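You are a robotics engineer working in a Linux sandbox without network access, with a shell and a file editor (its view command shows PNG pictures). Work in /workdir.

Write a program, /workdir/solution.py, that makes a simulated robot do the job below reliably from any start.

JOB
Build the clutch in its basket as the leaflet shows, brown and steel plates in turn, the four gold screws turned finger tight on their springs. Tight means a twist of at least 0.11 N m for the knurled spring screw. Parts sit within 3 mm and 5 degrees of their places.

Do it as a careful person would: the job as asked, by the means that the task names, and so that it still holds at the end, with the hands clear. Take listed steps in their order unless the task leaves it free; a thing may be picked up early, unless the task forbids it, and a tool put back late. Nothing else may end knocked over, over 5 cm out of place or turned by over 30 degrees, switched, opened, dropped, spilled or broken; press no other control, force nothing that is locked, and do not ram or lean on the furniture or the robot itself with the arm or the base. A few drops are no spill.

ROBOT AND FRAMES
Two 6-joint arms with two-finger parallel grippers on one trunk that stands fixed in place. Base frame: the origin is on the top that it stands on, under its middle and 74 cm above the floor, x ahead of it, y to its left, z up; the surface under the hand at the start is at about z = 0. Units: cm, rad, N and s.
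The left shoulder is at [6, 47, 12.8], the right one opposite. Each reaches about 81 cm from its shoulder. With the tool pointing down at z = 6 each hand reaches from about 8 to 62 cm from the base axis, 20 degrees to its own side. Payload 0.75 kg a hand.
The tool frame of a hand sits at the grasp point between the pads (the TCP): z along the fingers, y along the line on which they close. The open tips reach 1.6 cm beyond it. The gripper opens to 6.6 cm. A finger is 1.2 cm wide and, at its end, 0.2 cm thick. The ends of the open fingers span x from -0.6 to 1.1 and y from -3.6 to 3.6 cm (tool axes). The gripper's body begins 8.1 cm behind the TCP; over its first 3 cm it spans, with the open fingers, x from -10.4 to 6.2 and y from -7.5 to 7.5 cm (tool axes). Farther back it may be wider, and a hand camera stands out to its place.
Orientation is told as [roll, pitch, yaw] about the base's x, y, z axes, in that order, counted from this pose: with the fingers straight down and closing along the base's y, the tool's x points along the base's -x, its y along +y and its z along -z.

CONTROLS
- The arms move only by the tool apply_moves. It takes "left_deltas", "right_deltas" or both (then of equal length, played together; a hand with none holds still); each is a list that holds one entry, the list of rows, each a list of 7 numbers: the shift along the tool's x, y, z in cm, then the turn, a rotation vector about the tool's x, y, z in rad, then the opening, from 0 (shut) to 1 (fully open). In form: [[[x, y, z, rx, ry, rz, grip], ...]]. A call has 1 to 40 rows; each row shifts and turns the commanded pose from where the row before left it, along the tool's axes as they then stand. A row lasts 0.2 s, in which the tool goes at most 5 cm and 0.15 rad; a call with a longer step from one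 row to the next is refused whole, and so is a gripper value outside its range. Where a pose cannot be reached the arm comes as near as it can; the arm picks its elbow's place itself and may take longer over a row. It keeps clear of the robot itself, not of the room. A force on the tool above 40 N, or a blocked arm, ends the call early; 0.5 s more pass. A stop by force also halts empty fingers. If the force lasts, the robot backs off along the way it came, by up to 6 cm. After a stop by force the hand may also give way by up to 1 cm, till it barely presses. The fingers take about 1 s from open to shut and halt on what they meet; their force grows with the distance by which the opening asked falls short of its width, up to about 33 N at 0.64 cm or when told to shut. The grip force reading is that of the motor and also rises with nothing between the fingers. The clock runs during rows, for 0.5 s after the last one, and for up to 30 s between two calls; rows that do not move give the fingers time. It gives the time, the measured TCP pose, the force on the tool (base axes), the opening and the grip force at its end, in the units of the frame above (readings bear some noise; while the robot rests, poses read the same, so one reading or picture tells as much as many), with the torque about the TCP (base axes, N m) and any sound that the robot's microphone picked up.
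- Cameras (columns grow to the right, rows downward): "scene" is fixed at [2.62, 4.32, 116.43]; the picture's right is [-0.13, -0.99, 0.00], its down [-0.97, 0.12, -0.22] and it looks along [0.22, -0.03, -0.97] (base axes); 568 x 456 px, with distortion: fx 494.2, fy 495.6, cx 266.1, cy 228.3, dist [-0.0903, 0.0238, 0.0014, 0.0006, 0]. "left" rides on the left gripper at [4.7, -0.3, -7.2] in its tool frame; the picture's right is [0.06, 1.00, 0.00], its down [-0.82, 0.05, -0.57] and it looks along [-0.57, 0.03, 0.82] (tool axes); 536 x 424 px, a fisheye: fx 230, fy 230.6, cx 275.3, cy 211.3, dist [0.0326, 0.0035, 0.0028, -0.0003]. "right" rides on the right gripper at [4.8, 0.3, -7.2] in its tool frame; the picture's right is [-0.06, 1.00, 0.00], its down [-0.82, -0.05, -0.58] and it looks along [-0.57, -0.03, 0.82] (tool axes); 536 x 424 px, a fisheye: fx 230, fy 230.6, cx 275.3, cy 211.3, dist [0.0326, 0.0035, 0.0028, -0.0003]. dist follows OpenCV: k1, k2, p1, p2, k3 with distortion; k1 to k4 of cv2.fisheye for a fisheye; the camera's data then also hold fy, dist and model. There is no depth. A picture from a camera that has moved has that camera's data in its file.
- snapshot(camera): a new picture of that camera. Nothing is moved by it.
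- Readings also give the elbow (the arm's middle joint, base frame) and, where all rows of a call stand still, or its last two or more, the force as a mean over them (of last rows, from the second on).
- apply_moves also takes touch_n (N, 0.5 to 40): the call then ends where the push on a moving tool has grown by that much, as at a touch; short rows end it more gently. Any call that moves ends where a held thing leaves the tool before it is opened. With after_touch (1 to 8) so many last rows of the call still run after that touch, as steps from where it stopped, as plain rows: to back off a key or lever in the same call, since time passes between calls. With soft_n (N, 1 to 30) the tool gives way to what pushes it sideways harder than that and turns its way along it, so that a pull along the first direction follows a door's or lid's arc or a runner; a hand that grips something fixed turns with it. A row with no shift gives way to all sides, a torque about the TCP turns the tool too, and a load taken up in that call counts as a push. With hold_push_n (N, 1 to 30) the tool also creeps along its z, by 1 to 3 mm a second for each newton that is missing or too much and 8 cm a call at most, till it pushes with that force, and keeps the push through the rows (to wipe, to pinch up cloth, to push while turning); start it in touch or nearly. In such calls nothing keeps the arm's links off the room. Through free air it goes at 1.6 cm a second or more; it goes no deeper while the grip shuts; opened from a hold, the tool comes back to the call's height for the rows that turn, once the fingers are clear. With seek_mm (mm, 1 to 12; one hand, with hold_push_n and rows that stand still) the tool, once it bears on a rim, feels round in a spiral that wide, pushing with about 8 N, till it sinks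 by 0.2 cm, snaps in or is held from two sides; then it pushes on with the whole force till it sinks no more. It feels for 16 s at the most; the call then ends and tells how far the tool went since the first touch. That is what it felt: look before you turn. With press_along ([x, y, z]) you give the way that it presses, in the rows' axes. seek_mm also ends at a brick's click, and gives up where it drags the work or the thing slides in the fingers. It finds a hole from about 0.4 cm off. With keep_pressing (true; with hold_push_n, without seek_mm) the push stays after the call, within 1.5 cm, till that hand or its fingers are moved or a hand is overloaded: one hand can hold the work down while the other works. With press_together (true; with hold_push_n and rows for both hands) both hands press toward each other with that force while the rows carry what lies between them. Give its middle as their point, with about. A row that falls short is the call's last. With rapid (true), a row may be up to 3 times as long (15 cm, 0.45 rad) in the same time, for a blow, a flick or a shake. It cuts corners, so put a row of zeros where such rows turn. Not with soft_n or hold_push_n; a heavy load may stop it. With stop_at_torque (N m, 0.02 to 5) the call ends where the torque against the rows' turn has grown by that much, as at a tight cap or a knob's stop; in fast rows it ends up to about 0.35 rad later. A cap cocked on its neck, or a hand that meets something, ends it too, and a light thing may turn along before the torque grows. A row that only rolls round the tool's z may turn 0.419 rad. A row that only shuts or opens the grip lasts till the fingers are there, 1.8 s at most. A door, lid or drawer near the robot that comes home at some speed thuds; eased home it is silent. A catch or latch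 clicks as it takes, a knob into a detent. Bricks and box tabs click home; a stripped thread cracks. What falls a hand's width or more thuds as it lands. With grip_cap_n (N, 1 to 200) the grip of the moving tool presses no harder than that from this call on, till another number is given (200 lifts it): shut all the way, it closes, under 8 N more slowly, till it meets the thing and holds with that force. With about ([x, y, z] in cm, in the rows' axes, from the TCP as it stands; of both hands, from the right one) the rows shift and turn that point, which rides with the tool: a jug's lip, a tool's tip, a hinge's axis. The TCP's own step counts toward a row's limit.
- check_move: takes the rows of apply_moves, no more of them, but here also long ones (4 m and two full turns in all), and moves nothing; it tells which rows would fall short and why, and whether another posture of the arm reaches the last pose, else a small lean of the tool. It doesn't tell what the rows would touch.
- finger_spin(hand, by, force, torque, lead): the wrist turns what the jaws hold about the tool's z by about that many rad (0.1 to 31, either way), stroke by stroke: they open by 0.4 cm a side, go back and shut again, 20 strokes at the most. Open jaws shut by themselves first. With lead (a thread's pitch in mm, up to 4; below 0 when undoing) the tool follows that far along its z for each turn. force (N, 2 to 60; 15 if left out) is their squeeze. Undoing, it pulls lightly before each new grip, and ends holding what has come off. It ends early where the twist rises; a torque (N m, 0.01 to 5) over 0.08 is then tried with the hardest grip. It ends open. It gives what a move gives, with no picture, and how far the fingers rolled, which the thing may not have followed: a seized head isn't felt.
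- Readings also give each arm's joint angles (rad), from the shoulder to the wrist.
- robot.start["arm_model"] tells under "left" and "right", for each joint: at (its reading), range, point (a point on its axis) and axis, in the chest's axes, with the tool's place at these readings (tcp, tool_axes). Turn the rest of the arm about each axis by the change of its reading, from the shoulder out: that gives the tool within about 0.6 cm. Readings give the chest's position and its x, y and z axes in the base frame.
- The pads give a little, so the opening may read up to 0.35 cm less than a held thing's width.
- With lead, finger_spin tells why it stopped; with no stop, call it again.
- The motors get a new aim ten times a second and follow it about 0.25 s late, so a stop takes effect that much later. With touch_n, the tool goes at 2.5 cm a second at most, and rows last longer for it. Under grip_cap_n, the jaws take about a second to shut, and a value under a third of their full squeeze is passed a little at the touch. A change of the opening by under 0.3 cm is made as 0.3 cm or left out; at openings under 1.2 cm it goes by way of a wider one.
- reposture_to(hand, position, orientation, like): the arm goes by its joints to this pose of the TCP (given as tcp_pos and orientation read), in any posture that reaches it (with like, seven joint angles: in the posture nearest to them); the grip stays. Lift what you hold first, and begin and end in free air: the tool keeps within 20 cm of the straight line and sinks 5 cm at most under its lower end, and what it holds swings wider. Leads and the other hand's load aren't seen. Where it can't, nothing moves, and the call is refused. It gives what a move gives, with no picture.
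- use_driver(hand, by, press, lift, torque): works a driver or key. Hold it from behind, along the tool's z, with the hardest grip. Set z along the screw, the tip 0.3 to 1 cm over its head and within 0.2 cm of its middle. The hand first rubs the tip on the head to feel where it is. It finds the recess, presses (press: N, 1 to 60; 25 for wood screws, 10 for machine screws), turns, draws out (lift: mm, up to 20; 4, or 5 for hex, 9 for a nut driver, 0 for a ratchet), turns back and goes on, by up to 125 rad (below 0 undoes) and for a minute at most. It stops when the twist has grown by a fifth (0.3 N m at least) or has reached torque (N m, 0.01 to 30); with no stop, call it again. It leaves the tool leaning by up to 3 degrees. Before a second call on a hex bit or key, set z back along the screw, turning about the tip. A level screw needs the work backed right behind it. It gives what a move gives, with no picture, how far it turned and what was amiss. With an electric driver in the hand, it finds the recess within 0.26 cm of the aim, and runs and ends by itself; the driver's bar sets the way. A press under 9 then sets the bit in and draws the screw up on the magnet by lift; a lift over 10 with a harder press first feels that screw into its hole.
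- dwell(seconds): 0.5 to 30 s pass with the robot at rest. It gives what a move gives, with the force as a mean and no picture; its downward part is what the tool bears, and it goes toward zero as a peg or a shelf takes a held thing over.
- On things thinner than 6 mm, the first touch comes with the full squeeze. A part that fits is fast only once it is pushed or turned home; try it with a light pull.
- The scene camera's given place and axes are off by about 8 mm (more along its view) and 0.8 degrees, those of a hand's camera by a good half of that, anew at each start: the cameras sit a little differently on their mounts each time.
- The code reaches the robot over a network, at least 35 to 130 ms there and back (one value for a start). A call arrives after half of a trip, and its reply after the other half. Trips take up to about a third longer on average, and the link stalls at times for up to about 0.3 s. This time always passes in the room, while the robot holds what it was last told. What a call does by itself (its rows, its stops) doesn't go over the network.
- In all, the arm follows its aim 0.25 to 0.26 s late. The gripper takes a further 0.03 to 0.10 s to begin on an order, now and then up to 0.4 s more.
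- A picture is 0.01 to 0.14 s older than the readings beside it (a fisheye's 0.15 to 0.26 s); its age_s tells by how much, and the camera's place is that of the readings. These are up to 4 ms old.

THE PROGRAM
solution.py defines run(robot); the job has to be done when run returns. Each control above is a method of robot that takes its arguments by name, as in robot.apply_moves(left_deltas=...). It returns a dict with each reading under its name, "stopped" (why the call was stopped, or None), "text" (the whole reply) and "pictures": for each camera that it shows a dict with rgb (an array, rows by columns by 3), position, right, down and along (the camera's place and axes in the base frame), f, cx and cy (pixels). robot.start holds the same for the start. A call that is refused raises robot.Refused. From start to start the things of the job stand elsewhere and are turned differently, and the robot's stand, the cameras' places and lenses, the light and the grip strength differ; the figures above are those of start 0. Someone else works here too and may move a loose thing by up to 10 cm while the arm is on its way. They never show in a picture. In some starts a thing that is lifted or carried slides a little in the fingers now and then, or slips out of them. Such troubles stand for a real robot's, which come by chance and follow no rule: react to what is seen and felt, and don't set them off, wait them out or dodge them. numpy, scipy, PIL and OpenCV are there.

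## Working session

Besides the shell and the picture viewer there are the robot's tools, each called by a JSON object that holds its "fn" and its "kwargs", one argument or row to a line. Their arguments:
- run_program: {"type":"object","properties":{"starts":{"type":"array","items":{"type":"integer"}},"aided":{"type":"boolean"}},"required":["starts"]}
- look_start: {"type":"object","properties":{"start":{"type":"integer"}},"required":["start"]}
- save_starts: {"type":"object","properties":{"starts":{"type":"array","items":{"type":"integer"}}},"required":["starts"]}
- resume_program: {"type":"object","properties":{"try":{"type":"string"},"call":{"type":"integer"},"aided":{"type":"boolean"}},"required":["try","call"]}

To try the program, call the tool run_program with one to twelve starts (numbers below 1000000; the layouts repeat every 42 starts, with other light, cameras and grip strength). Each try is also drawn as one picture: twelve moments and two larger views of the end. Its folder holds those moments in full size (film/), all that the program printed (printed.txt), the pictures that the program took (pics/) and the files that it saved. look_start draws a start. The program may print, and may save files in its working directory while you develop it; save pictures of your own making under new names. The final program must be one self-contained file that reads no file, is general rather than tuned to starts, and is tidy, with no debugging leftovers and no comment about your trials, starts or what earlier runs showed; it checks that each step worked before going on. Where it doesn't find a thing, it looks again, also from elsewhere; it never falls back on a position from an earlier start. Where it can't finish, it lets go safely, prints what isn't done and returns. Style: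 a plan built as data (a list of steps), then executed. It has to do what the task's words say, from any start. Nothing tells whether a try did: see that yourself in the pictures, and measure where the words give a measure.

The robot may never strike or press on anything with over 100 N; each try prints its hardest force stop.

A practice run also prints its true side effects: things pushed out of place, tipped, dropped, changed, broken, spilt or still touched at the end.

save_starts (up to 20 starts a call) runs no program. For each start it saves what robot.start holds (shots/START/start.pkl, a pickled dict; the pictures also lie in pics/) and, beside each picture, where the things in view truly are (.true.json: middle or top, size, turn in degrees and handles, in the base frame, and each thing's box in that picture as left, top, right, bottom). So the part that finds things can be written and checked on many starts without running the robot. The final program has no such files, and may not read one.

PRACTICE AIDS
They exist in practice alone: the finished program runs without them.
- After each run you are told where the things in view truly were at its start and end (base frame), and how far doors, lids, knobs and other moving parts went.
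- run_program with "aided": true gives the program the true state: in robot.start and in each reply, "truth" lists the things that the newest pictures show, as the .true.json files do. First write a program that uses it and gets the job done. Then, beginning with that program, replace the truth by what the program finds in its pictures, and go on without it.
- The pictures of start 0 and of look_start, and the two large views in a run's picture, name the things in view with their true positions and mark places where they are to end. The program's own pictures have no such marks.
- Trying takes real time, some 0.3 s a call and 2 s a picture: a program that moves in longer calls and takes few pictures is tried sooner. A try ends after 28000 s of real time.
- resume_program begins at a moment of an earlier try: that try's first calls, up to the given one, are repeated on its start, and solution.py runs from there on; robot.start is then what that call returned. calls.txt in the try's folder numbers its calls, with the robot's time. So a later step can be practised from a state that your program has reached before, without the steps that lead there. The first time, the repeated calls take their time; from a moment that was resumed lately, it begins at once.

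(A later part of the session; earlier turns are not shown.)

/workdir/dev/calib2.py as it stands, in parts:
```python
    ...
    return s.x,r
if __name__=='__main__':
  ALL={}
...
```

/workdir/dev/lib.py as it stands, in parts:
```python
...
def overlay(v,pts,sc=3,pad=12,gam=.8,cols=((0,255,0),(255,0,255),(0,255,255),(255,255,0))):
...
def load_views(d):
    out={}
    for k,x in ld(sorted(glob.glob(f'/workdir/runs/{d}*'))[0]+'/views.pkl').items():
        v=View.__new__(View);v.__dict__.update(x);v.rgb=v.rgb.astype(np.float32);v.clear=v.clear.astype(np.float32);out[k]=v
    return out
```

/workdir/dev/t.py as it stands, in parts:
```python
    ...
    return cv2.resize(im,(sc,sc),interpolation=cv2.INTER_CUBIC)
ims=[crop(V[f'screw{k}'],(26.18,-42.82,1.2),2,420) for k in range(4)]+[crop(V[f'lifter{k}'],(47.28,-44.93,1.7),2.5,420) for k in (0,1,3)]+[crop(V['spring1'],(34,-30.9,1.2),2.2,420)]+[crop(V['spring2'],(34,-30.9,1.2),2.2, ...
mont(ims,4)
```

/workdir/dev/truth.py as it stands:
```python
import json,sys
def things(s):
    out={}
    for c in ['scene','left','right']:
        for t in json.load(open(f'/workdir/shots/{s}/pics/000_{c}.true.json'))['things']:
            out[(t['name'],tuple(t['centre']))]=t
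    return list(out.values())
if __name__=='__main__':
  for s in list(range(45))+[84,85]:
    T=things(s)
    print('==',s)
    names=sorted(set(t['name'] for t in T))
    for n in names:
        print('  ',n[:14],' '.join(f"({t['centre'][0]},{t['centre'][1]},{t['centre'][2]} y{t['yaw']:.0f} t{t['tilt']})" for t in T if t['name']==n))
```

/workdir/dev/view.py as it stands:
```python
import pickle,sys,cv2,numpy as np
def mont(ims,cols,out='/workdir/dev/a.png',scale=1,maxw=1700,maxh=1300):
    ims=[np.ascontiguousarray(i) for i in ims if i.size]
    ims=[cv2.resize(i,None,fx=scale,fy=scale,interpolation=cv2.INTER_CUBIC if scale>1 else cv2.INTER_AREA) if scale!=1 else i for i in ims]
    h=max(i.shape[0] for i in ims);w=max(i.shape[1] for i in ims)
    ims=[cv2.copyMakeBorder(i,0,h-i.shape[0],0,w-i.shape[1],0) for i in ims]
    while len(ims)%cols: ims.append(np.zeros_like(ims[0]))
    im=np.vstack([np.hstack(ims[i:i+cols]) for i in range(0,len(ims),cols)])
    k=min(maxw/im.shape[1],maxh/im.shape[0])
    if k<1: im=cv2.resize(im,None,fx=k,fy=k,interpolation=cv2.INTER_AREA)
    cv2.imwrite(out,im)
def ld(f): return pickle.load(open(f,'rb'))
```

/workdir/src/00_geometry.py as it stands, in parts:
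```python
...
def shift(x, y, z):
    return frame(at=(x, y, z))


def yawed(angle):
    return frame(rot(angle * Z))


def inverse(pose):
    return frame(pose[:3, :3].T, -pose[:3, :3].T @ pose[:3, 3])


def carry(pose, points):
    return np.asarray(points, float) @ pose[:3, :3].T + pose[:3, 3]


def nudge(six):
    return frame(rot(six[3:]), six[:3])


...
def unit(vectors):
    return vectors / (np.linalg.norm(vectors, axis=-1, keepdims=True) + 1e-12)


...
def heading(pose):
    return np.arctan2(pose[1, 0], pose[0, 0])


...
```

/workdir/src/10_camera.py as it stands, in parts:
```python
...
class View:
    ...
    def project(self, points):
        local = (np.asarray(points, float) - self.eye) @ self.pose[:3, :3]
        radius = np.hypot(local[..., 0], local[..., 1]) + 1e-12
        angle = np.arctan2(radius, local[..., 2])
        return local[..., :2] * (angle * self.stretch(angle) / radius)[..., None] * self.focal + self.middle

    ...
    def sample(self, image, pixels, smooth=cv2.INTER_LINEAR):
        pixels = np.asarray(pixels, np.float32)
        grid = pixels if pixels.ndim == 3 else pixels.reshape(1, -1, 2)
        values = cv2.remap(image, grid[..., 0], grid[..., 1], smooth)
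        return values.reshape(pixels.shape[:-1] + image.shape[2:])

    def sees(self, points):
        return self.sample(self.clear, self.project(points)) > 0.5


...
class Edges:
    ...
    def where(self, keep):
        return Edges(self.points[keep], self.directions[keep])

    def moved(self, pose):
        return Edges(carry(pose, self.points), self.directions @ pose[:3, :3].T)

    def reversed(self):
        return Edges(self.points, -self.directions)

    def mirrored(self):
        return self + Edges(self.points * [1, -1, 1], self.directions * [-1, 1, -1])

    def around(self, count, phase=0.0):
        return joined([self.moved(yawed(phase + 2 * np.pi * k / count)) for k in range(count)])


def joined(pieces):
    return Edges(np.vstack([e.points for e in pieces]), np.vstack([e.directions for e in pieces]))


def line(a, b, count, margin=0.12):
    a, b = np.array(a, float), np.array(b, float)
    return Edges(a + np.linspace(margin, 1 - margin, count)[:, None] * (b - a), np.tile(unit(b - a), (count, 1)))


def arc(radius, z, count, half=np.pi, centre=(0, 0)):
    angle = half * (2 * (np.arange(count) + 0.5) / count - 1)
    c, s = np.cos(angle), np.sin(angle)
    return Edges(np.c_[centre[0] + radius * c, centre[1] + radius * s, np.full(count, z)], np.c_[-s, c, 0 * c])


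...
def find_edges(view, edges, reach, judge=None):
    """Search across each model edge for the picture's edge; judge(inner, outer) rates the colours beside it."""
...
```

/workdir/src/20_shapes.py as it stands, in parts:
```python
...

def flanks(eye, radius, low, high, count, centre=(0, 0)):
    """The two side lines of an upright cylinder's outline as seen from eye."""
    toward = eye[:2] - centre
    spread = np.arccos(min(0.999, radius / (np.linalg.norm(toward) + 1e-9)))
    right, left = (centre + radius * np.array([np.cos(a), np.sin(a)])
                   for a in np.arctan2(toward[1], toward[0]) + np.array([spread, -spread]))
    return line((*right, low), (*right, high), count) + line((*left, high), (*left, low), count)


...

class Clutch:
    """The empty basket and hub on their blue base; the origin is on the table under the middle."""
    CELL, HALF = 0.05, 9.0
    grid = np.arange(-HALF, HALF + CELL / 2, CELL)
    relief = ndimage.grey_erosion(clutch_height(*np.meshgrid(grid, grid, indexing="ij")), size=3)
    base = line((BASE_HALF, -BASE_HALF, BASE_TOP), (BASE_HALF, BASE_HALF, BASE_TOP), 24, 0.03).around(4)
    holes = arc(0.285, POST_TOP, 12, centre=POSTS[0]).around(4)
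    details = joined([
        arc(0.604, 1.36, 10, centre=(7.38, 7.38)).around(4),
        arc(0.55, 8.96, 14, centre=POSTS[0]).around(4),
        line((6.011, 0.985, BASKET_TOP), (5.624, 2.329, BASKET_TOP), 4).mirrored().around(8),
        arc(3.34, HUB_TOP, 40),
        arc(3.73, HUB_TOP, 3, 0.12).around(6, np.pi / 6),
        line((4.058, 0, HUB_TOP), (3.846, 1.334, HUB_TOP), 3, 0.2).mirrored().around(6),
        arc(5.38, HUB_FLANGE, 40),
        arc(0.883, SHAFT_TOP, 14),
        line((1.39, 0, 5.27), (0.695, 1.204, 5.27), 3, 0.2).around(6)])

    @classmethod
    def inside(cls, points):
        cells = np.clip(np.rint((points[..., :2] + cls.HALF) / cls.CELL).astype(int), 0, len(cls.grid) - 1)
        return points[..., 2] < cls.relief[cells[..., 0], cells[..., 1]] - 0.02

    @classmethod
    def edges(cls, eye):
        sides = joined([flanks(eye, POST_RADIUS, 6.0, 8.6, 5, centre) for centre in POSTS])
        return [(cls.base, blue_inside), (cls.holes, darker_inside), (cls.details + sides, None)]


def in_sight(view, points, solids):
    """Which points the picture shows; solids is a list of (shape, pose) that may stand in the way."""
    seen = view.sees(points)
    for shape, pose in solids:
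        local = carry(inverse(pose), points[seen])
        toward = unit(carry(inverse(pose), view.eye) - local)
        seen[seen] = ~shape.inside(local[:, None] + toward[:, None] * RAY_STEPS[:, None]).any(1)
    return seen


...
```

View /workdir/dev/a.png

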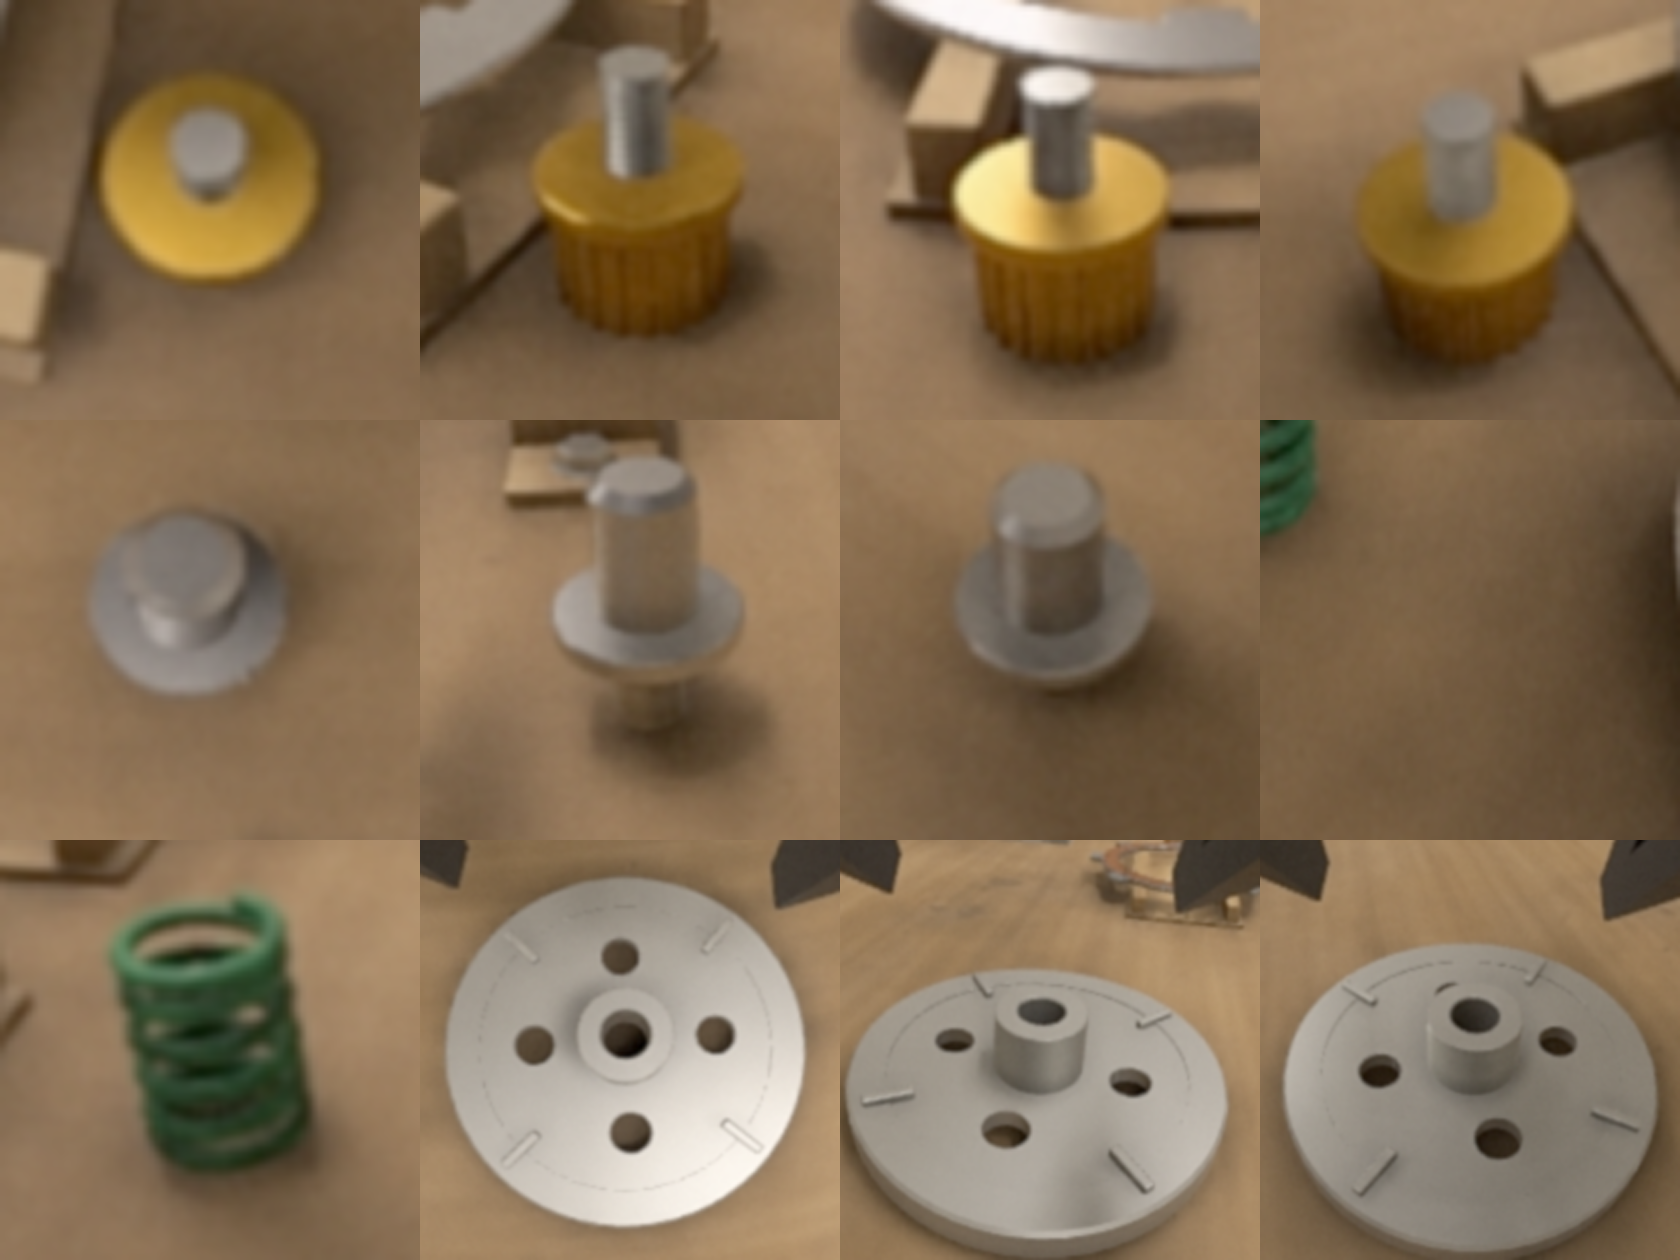

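```bash
cd /workdir && python - <<'E'
p='/workdir/src/20_shapes.py';s=open(p).read()
i=s.index('def flanks');j=s.index('class Clutch');k=s.index('def in_sight')
head,clutch=s[:i],s[j:k]
open('/workdir/src/25_clutch.py','w').write(head+clutch.replace('''    CELL, HALF = 0.05, 9.0
''','''    CELL, HALF = 0.05, 9.0
    size = 13.0
'''))
open('/workdir/src/15_colours.py','w').write('''# ---------------------------------------------------------------- colours

def ramp(value, low, high):
    return np.clip((value - low) / (high - low), 0, 1)


def tints(rgb):
    """Logarithms of red over green and of green over blue; both are zero for bare metal."""
    logs = np.log(np.maximum(rgb, 0) + 6)
    return logs[..., 0] - logs[..., 1], logs[..., 1] - logs[..., 2]


def blueness(rgb):
    return (rgb[..., 2] - rgb[..., 0]) / (rgb[..., 2] + rgb[..., 0] + 10)


def blue_inside(inner, outer):
    return ramp(blueness(inner) - blueness(outer), 0.1, 0.22)


def darker_inside(inner, outer):
    return ramp(outer.sum(-1) / (inner.sum(-1) + 1), 1.15, 1.5)
''')
open(p,'w').write('''# ---------------------------------------------------------------- shapes

def flanks(eye, radius, low, high, count, centre=(0, 0)):
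    """The two side lines of an upright cylinder's outline as seen from eye."""
    toward = eye[:2] - centre
    spread = np.arccos(min(0.999, radius / (np.linalg.norm(toward) + 1e-9)))
    right, left = (centre + radius * np.array([np.cos(a), np.sin(a)])
                   for a in np.arctan2(toward[1], toward[0]) + np.array([spread, -spread]))
    return line((*right, low), (*right, high), count) + line((*left, high), (*left, low), count)


def beyond(*overshoots):
    """Signed distance to a body, from how far a point lies past it along each of its axes."""
    return np.sqrt(sum(np.maximum(over, 0) ** 2 for over in overshoots)) + np.minimum(np.maximum.reduce(overshoots), 0)


@dataclass
class Tube:
    radius: float
    low: float
    high: float
    bore: float = 0.0
    centre: tuple = (0, 0)

    @property
    def size(self):
        return np.hypot(np.hypot(*self.centre) + self.radius, max(abs(self.low), abs(self.high)))

    def distance(self, points):
        radius = np.hypot(points[..., 0] - self.centre[0], points[..., 1] - self.centre[1])
        across = np.maximum(radius - self.radius, self.bore - radius) if self.bore else radius - self.radius
        return beyond(across, np.maximum(points[..., 2] - self.high, self.low - points[..., 2]))

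    def rim(self, eye, z, count):
        edges = arc(self.radius, z, count, centre=self.centre)
        return edges if eye[2] > z else edges.reversed()

    def edges(self, eye, count):
        """The rims and the side lines."""
        edges = self.rim(eye, self.high, count) + self.rim(eye, self.low, count)
        if np.hypot(*(eye[:2] - self.centre)) > 1.5 * self.radius and self.high - self.low > 0.5:
            edges += flanks(eye, self.radius, self.low, self.high, max(3, count // 4), self.centre)
        return edges


@dataclass
class Block:
    centre: tuple
    half: tuple

    @property
    def size(self):
        return np.linalg.norm(np.abs(self.centre) + self.half)

    def distance(self, points):
        return beyond(*np.moveaxis(np.abs(points - self.centre) - self.half, -1, 0))

    def top(self, spacing):
        """The edges of the upper face."""
        corners = [np.add(self.centre, np.multiply(self.half, (x, y, 1))) for x, y in ((1, -1), (1, 1), (-1, 1), (-1, -1))]
        return joined([line(a, b, max(2, int(np.linalg.norm(b - a) / spacing)), min(0.3, 0.3 / np.linalg.norm(b - a)))
                       for a, b in zip(corners, corners[1:] + corners[:1])])


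class Shape:
    """A body made of solids, with the edges by which a picture shows its pose."""
    solids = ()

    @property
    def size(self):
        return max(solid.size for solid in self.solids)

    def distance(self, points):
        return np.minimum.reduce([solid.distance(points) for solid in self.solids])

    def inside(self, points):
        return self.distance(points) < -0.03


RAY_STEPS = np.r_[np.arange(0.15, 3, 0.09), np.arange(3, 26, 0.2)]


def in_sight(view, points, bodies):
    """Which points the picture shows; bodies is a list of (shape, pose) that may stand in the way."""
    seen = view.sees(points)
    for shape, pose in bodies:
        if seen.any():
            local = carry(inverse(pose), points[seen])
            toward = unit(carry(inverse(pose), view.eye) - local)
            steps = RAY_STEPS[RAY_STEPS < min(13.0, np.linalg.norm(local, axis=1).max() + shape.size)]
            seen[seen] = ~shape.inside(local[:, None] + toward[:, None] * steps[:, None]).any(1)
    return seen


def outline_of(shape, others=(), groups=slice(None)):
    def outline(view, pose):
        bodies = [(shape, pose), *others]
        return [(edges.where(in_sight(view, carry(pose, edges.points), bodies)), judge)
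                for edges, judge in shape.edges(carry(inverse(pose), view.eye))[groups]]
    return outline
''')
E
cd dev && cat > dims.py <<'E'
from lib import *
class G(Shape):
    def __init__(s,solids,ed): s.solids=solids;s.ed=ed
    def edges(s,eye): return [(s.ed(eye),None)]
def dimfit(views,make,q,pose,free,reaches=(5,4,3,2,2,1.5),pfree=(0,1),vs=.04):
    sh=[np.zeros(3) for v in views];E0=[v.pose.copy() for v in views]
    for L in reaches:
        M=[]
        for v in views:
            S=make(q);eye=carry(inverse(pose),v.eye);e=S.edges(eye)[0][0];ok=in_sight(v,carry(pose,e.points),[(S,pose)])
            m,n,t=find_edges(v,e.moved(pose),L);M.append((eye,ok&(t>.25),m,n,t))
        def res(x):
            qq={**q,**{k:q[k]+d for k,d in zip(free,x)}};six=np.zeros(6);six[list(pfree)]=x[len(free):len(free)+len(pfree)];P=pose@nudge(six);S=make(qq);r=[]
            for i,(v,(eye,ok,m,n,t)) in enumerate(zip(views,M)):
                d=x[len(free)+len(pfree)+3*i:][:3]
                r+=[(((v.project(carry(P,S.edges(eye)[0][0].points)-d)-m)*n).sum(1)*t)[ok],(d+sh[i])/vs]
            return np.r_[np.concatenate(r),x[:len(free)]*3]
        s=least_squares(res,np.zeros(len(free)+len(pfree)+3*len(views)),loss='cauchy',f_scale=max(.4,L/5),max_nfev=8);x=s.x
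        for k,d in zip(free,x): q[k]+=d
        six=np.zeros(6);six[list(pfree)]=x[len(free):len(free)+len(pfree)];pose=pose@nudge(six)
        for i,v in enumerate(views): sh[i]+=x[len(free)+len(pfree)+3*i:][:3];v.pose=shift(*sh[i])@E0[i]
    print({k:round(float(v),3) for k,v in q.items()},pose[:3,3],np.degrees(heading(pose)).round(1),np.median(abs(s.fun)).round(2),np.array(sh).round(2).tolist())
    ims=[]
    for v in views:
        e=outline_of(make(q))(v,pose)[0][0];im=overlay(v,carry(pose,e.points),8 if make(q).size<4 else 3,6,.7);ims.append(cv2.resize(im,None,fx=400/max(im.shape),fy=400/max(im.shape)))
    return ims
if __name__=='__main__':
    V=load_views('008');ims=[]
    def screw(q):
        T=[Tube(q['hr'],0,q['hh']),Tube(q['fr'],q['hh'],q['fh']),Tube(q['sr'],q['fh'],q['sh'])]
        return G(T,lambda e:T[0].rim(e,0,24)+flanks(e,q['hr'],0,q['hh'],6)+T[1].rim(e,q['fh'],32)+T[1].rim(e,q['hh'],32)+T[2].rim(e,q['sh'],12)+T[2].rim(e,q['fh'],12)+flanks(e,q['sr'],q['fh'],q['sh'],6))
    q=dict(hr=.82,hh=1.15,fr=.95,fh=1.3,sr=.29,sh=2.45)
    ims+=dimfit([V[f'screw{k}'] for k in range(4)],screw,q,shift(26.18,-42.82,0),list(q))
    def lifter(q):
        T=[Tube(q['sr'],0,q['sh']),Tube(q['fr'],q['sh'],q['fh']),Tube(q['pr'],q['fh'],q['ph'])]
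        return G(T,lambda e:T[0].rim(e,0,16)+flanks(e,q['sr'],0,q['sh'],6)+T[1].rim(e,q['fh'],32)+T[1].rim(e,q['sh'],32)+T[2].rim(e,q['ph'],16)+T[2].rim(e,q['fh'],16)+flanks(e,q['pr'],q['fh'],q['ph'],8)+arc(q['tr'],q['th'],14))
    q=dict(sr=.4,sh=1.3,fr=1.1,fh=1.55,pr=.58,ph=3.25,tr=.45,th=3.4)
    ims+=dimfit([V[f'lifter{k}'] for k in (0,1,3)],lifter,q,shift(47.28,-44.93,0),list(q))
    def spring(q):
        T=[Tube(q['r'],0,q['h'],q['b'])]
        return G(T,lambda e:T[0].rim(e,q['l'],24)+T[0].rim(e,q['h'],24)+flanks(e,q['r2'],0.2,2.2,10)+arc(q['b'],q['h'],20).reversed())
    q=dict(r=.9,h=2.25,b=.65,l=.1,r2=.88)
    ims+=dimfit([V['spring2']],spring,q,shift(34,-30.9,0),list(q))
    def press(q):
        T=[Tube(q['r'],0,q['h']),Tube(q['br'],q['h'],q['bh'])]
        return G(T,lambda e:T[0].rim(e,0,48)+T[0].rim(e,q['h'],48)+T[1].rim(e,q['h'],20)+T[1].rim(e,q['bh'],20)+flanks(e,q['br'],q['h'],q['bh'],4)+arc(q['bb'],q['bh'],16)+arc(q['hr'],q['h'],14,centre=(q['o'],q['o'])).around(4))
    q=dict(r=5.5,h=.8,br=1.3,bh=2.6,bb=.65,hr=.62,o=1.905)
    ims+=dimfit([V[f'press{k}'] for k in (0,2,3)],press,q,shift(48.62,39.07,0)@yawed(np.radians(-138)),list(q),pfree=(0,1,5))
    mont(ims,4)
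E
python dims.py
```

```text
{'hr': 0.822, 'hh': 1.397, 'fr': 0.941, 'fh': 1.401, 'sr': 0.289, 'sh': 2.47} [ 26.421 -42.821   0.   ] 0.0 0.17 [[-0.01, 0.0, -0.0], [-0.01, -0.01, -0.09], [0.07, 0.0, -0.01], [0.01, 0.09, -0.13]]
{'sr': 0.644, 'sh': 0.932, 'fr': 1.105, 'fh': 1.666, 'pr': 0.56, 'ph': 3.064, 'tr': 0.604, 'th': 3.315} [ 47.583 -44.733   0.   ] 0.0 0.27 [[0.0, -0.0, 0.0], [0.16, -0.0, -0.01], [-0.06, 0.01, -0.0]]
{'r': 0.854, 'h': 2.245, 'b': 0.725, 'l': 0.136, 'r2': 0.838} [ 34.066 -30.746   0.   ] 0.0 0.19 [[0.0, -0.0, 0.0]]
{'r': 5.518, 'h': 0.76, 'br': 1.291, 'bh': 2.482, 'bb': 0.673, 'hr': 0.599, 'o': 1.93} [48.804 39.083  0.   ] -138.5 0.17 [[-0.0, -0.0, -0.0], [-0.08, 0.03, -0.28], [0.01, -0.08, -0.19]]
```

View /workdir/dev/a.png

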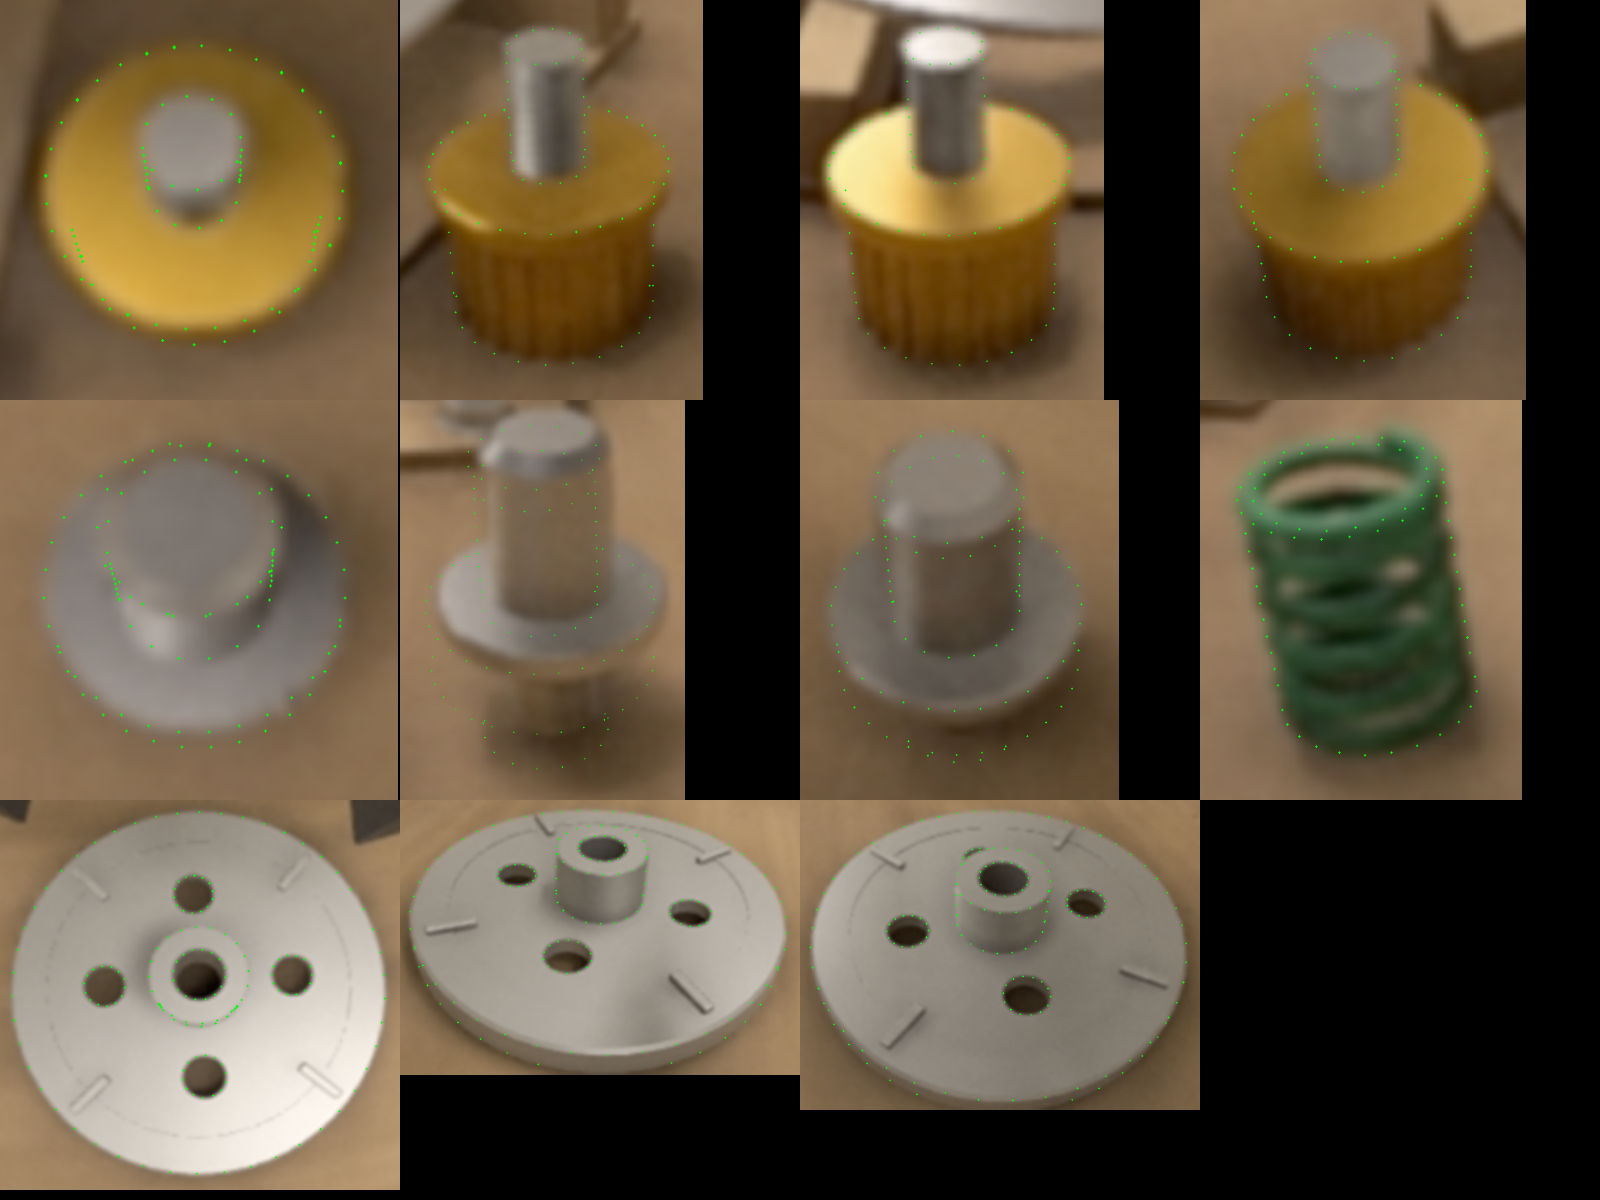

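```bash
cd /workdir/dev && cat > t.py <<'E'
from dims import *
src=open('dims.py').read().split("if __name__=='__main__':")[1]
import textwrap
src=textwrap.dedent(src)
src=src.replace("shift(26.18,-42.82,0),list(q))","shift(26.42,-42.82,0.08),[k for k in q if k not in('hh','sh')],(3,2,2,1.5),(0,1,2))").replace("hh=1.15,fr=.95,fh=1.3","hh=1.3,fr=.95,fh=1.45")
src=src.replace("shift(47.28,-44.93,0),list(q))","shift(47.55,-44.85,0.2),[k for k in q if k not in ('th',)],(4,3,2,2,1.5),(0,1,2),.08)").replace("sh=1.3,fr=1.1,fh=1.55","sh=1.3,fr=1.1,fh=1.55")
src=src.replace("list(q),pfree=(0,1,5))","[k for k in q if k not in('r',)],(5,3,2,2,1.5),(0,1,2,5),.1)").replace("shift(48.62,39.07,0)","shift(48.8,39.07,0.2)")
exec(src)
mont([bgr(V[k]) for k in 'rack0 rack1 rack2 steel0 steel2 steel3 brown0 brown2 leaf1'.split()],3,'b.png')
E
python t.py
```

```text
{'hr': 0.829, 'hh': 1.3, 'fr': 0.939, 'fh': 1.312, 'sr': 0.275, 'sh': 2.45} [ 26.397 -42.829   0.185] 0.0 0.21 [[-0.01, -0.0, 0.0], [-0.0, -0.0, -0.0], [0.05, 0.0, 0.08], [0.0, 0.08, -0.0]]
{'sr': 0.329, 'sh': 1.426, 'fr': 1.1, 'fh': 1.653, 'pr': 0.581, 'ph': 3.235, 'tr': 0.439, 'th': 3.4} [ 47.56  -44.752   0.156] 0.0 0.25 [[-0.0, -0.01, 0.01], [0.0, -0.01, -0.04], [-0.0, 0.03, 0.0]]
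{'r': 0.854, 'h': 2.245, 'b': 0.725, 'l': 0.136, 'r2': 0.838} [ 34.066 -30.746   0.   ] 0.0 0.19 [[0.0, -0.0, 0.0]]
{'r': 5.5, 'h': 0.751, 'br': 1.287, 'bh': 2.468, 'bb': 0.67, 'hr': 0.597, 'o': 1.923} [48.803 39.099  0.24 ] -138.5 0.17 [[0.0, 0.01, 0.17], [-0.07, 0.01, -0.07], [0.02, -0.03, 0.01]]
```

View /workdir/dev/a.png

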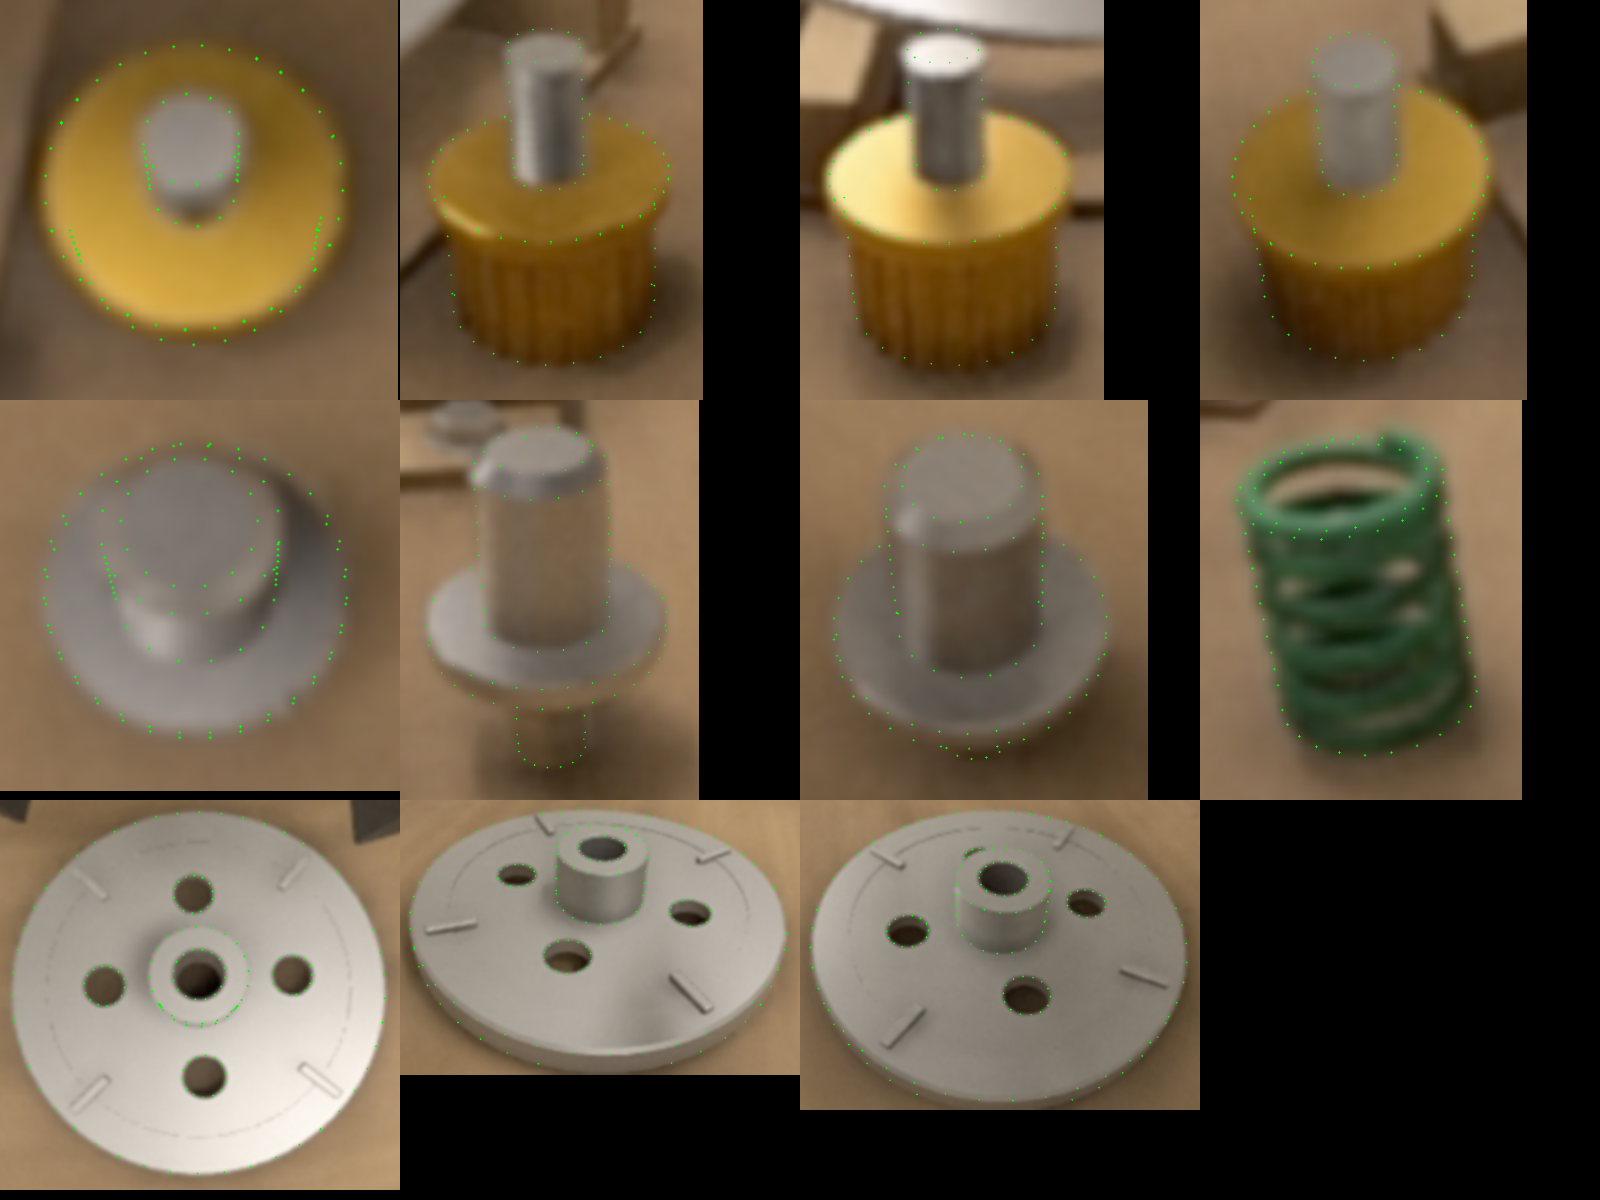

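View /workdir/dev/b.png

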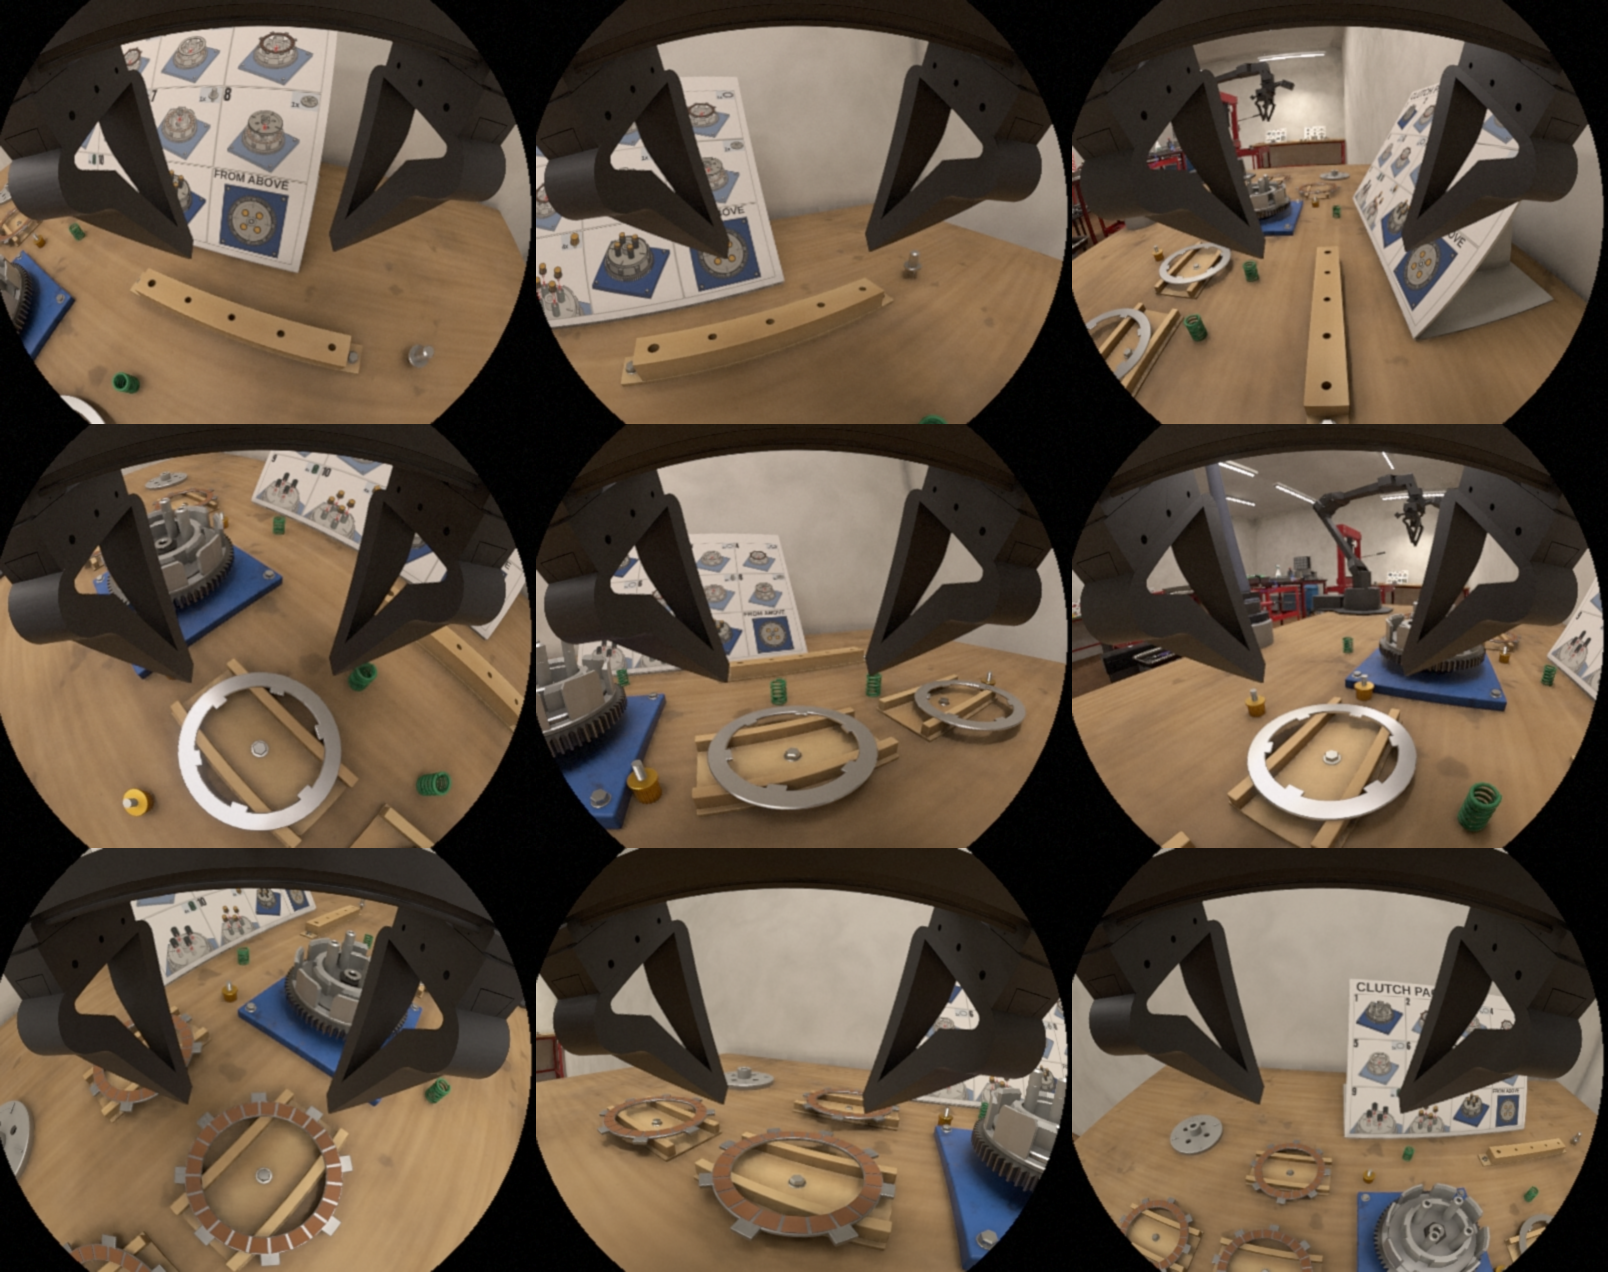

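```bash
cd /workdir/dev && cat >> lib.py <<'E'
def ortho(v,x0,x1,y0,y1,z,res=.05,gam=.8):
    g=np.stack(np.meshgrid(np.arange(x1,x0,-res),np.arange(y1,y0,-res),[z],indexing='ij'),-1)[:,:,0]
    im=v.sample(v.rgb,v.project(g),cv2.INTER_CUBIC);return (255*np.clip(im[:,:,::-1]/255.,0,1)**gam).astype(np.uint8)
E
cat > t.py <<'E'
from dims import *
V=load_views('008');ims=[]
def fixed(b,n):
    c=[np.add(b.centre,np.multiply(b.half,(x,y,1))) for x,y in((1,-1),(1,1),(-1,1),(-1,-1))]
    return joined([line(p,q,k) for p,q,k in zip(c,c[1:]+c[:1],(n,2,n,2))])
def rest(q):
    B=[Block((s*q['o'],0,q['h']/2),(q['w'],q['l'],q['h']/2)) for s in(1,-1)]+[Block((0,0,q['bh']/2),(q['bw'],q['bl'],q['bh']/2))]
    return G(B+[Tube(5.5,1.3,1.5,4.3)],lambda e:fixed(B[0],14)+fixed(B[1],14)+line((q['bw'],q['bl'],q['bh']),(-q['bw'],q['bl'],q['bh']),8).mirrored()+arc(q['wr'],q['bh']+.1,12)+arc(5.5,1.5,40))
q=dict(o=2.7,h=1.3,w=.4,l=6.4,bw=3.3,bl=6.4,bh=.3,wr=.55)
ims+=dimfit([V[k] for k in('steel0','steel2','steel3')],rest,q,shift(27.6,-19.2,0.1),list(q),(10,8,5,3,2,1.5),(0,1,2),.06)
mont([ortho(V['rack0'],38,54,-48,-12,2.5,.04),ortho(V['rack2'],38,54,-48,-12,2.5,.04),ortho(V['steel0'],20,35,-27,-11,1.4,.04)]+ims,2)
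for k in('leaf0','leaf1','rack2','rack0'): print(k,V[k].eye)
E
python t.py; python - <<'E'
import sys; sys.path.insert(0,'/workdir/dev')
from truth import things
for t in things(0): print(t)
E
```

```text
{'o': 2.725, 'h': 1.303, 'w': 0.386, 'l': 6.419, 'bw': 3.302, 'bl': 6.434, 'bh': 0.311, 'wr': 0.597} [ 27.59  -19.216  -0.077] 0.0 0.16 [[0.0, -0.0, 0.06], [-0.07, 0.01, -0.01], [0.07, -0.12, 0.0]]
leaf0 [22.145 32.011 30.546]
leaf1 [21.726 11.466 31.056]
rack2 [ 47.453 -43.819  17.437]
rack0 [ 40.706 -32.05   21.982]
{'name': 'brown friction plate', 'centre': [28.5, 19.0, 1.5], 'size': [12.6, 12.6, 0.3], 'yaw': -90.0, 'tilt': 0, 'foot_top_z': [1.3, 1.6], 'box': [430, 27, 518, 138]}
{'name': 'steel clutch plate', 'centre': [28.5, -19.0, 1.4], 'size': [11.0, 11.0, 0.2], 'yaw': -90.0, 'tilt': 0, 'foot_top_z': [1.3, 1.5], 'box': [181, 37, 269, 124]}
{'name': 'brown friction plate', 'centre': [28.5, 35.0, 1.5], 'size': [12.6, 12.6, 0.3], 'yaw': -90.0, 'tilt': 0, 'foot_top_z': [1.3, 1.6], 'box': [496, 55, 544, 140]}
{'name': 'steel clutch plate', 'centre': [28.5, -35.0, 1.4], 'size': [11.0, 11.0, 0.2], 'yaw': -90.0, 'tilt': 0, 'foot_top_z': [1.3, 1.5], 'box': [90, 58, 166, 145]}
{'name': 'brown friction plate', 'centre': [44.5, 19.0, 1.5], 'size': [12.6, 12.6, 0.3], 'yaw': -90.0, 'tilt': 0, 'foot_top_z': [1.3, 1.6], 'box': [427, 137, 485, 203]}
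{'name': 'clutch lifter', 'centre': [48.3, -44.7, 1.7], 'size': [2.2, 2.2, 3.4], 'yaw': -32.0, 'tilt': 0, 'foot_top_z': [0.0, 3.4]}
{'name': 'pressure plate', 'centre': [49.6, 39.3, 1.3], 'size': [11.0, 11.0, 2.6], 'yaw': -138.0, 'tilt': 0, 'foot_top_z': [0.0, 2.6], 'box': [491, 168, 527, 209]}
{'name': 'green clutch spring', 'centre': [38.8, -31.9, 1.2], 'size': [1.8, 1.8, 2.4], 'yaw': 77.0, 'tilt': 0, 'foot_top_z': [0.0, 2.4], 'box': [154, 155, 169, 170]}
{'name': 'green clutch spring', 'centre': [49.1, -0.3, 1.2], 'size': [1.8, 1.8, 2.4], 'yaw': -78.0, 'tilt': 0, 'foot_top_z': [0.0, 2.4]}
{'name': 'green clutch spring', 'centre': [19.7, 3.3, 1.2], 'size': [1.8, 1.8, 2.4], 'yaw': -141.0, 'tilt': 0, 'foot_top_z': [0.0, 2.4], 'box': [380, -1, 407, 22]}
{'name': 'green clutch spring', 'centre': [37.9, -20.7, 1.2], 'size': [1.8, 1.8, 2.4], 'yaw': 1.0, 'tilt': 0, 'foot_top_z': [0.0, 2.4], 'box': [218, 139, 233, 155]}
{'name': 'knurled spring screw', 'centre': [44.5, 6.7, 1.2], 'size': [1.9, 1.9, 2.4], 'yaw': 86.0, 'tilt': 180, 'foot_top_z': [0.0, 2.5], 'box': [394, 169, 407, 182]}
{'name': 'knurled spring screw', 'centre': [19.4, -16.8, 1.2], 'size': [1.9, 1.9, 2.4], 'yaw': 103.0, 'tilt': 180, 'foot_top_z': [0.0, 2.5], 'box': [226, 2, 244, 19]}
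{'name': 'knurled spring screw', 'centre': [27.2, -42.6, 1.2], 'size': [1.9, 1.9, 2.4], 'yaw': 59.0, 'tilt': 180, 'foot_top_z': [0.0, 2.5], 'box': [82, 99, 100, 116]}
{'name': 'knurled spring screw', 'centre': [27.2, -9.6, 1.2], 'size': [1.9, 1.9, 2.4], 'yaw': 61.0, 'tilt': 180, 'foot_top_z': [0.0, 2.5], 'box': [291, 56, 307, 71]}
{'name': 'leaflet', 'centre': [63.9, -9.9, 13.3], 'size': [42.0, 19.3, 26.5], 'yaw': -88.0, 'tilt': 0, 'foot_top_z': [0.0, 26.5], 'box': [172, 221, 437, 391]}
```

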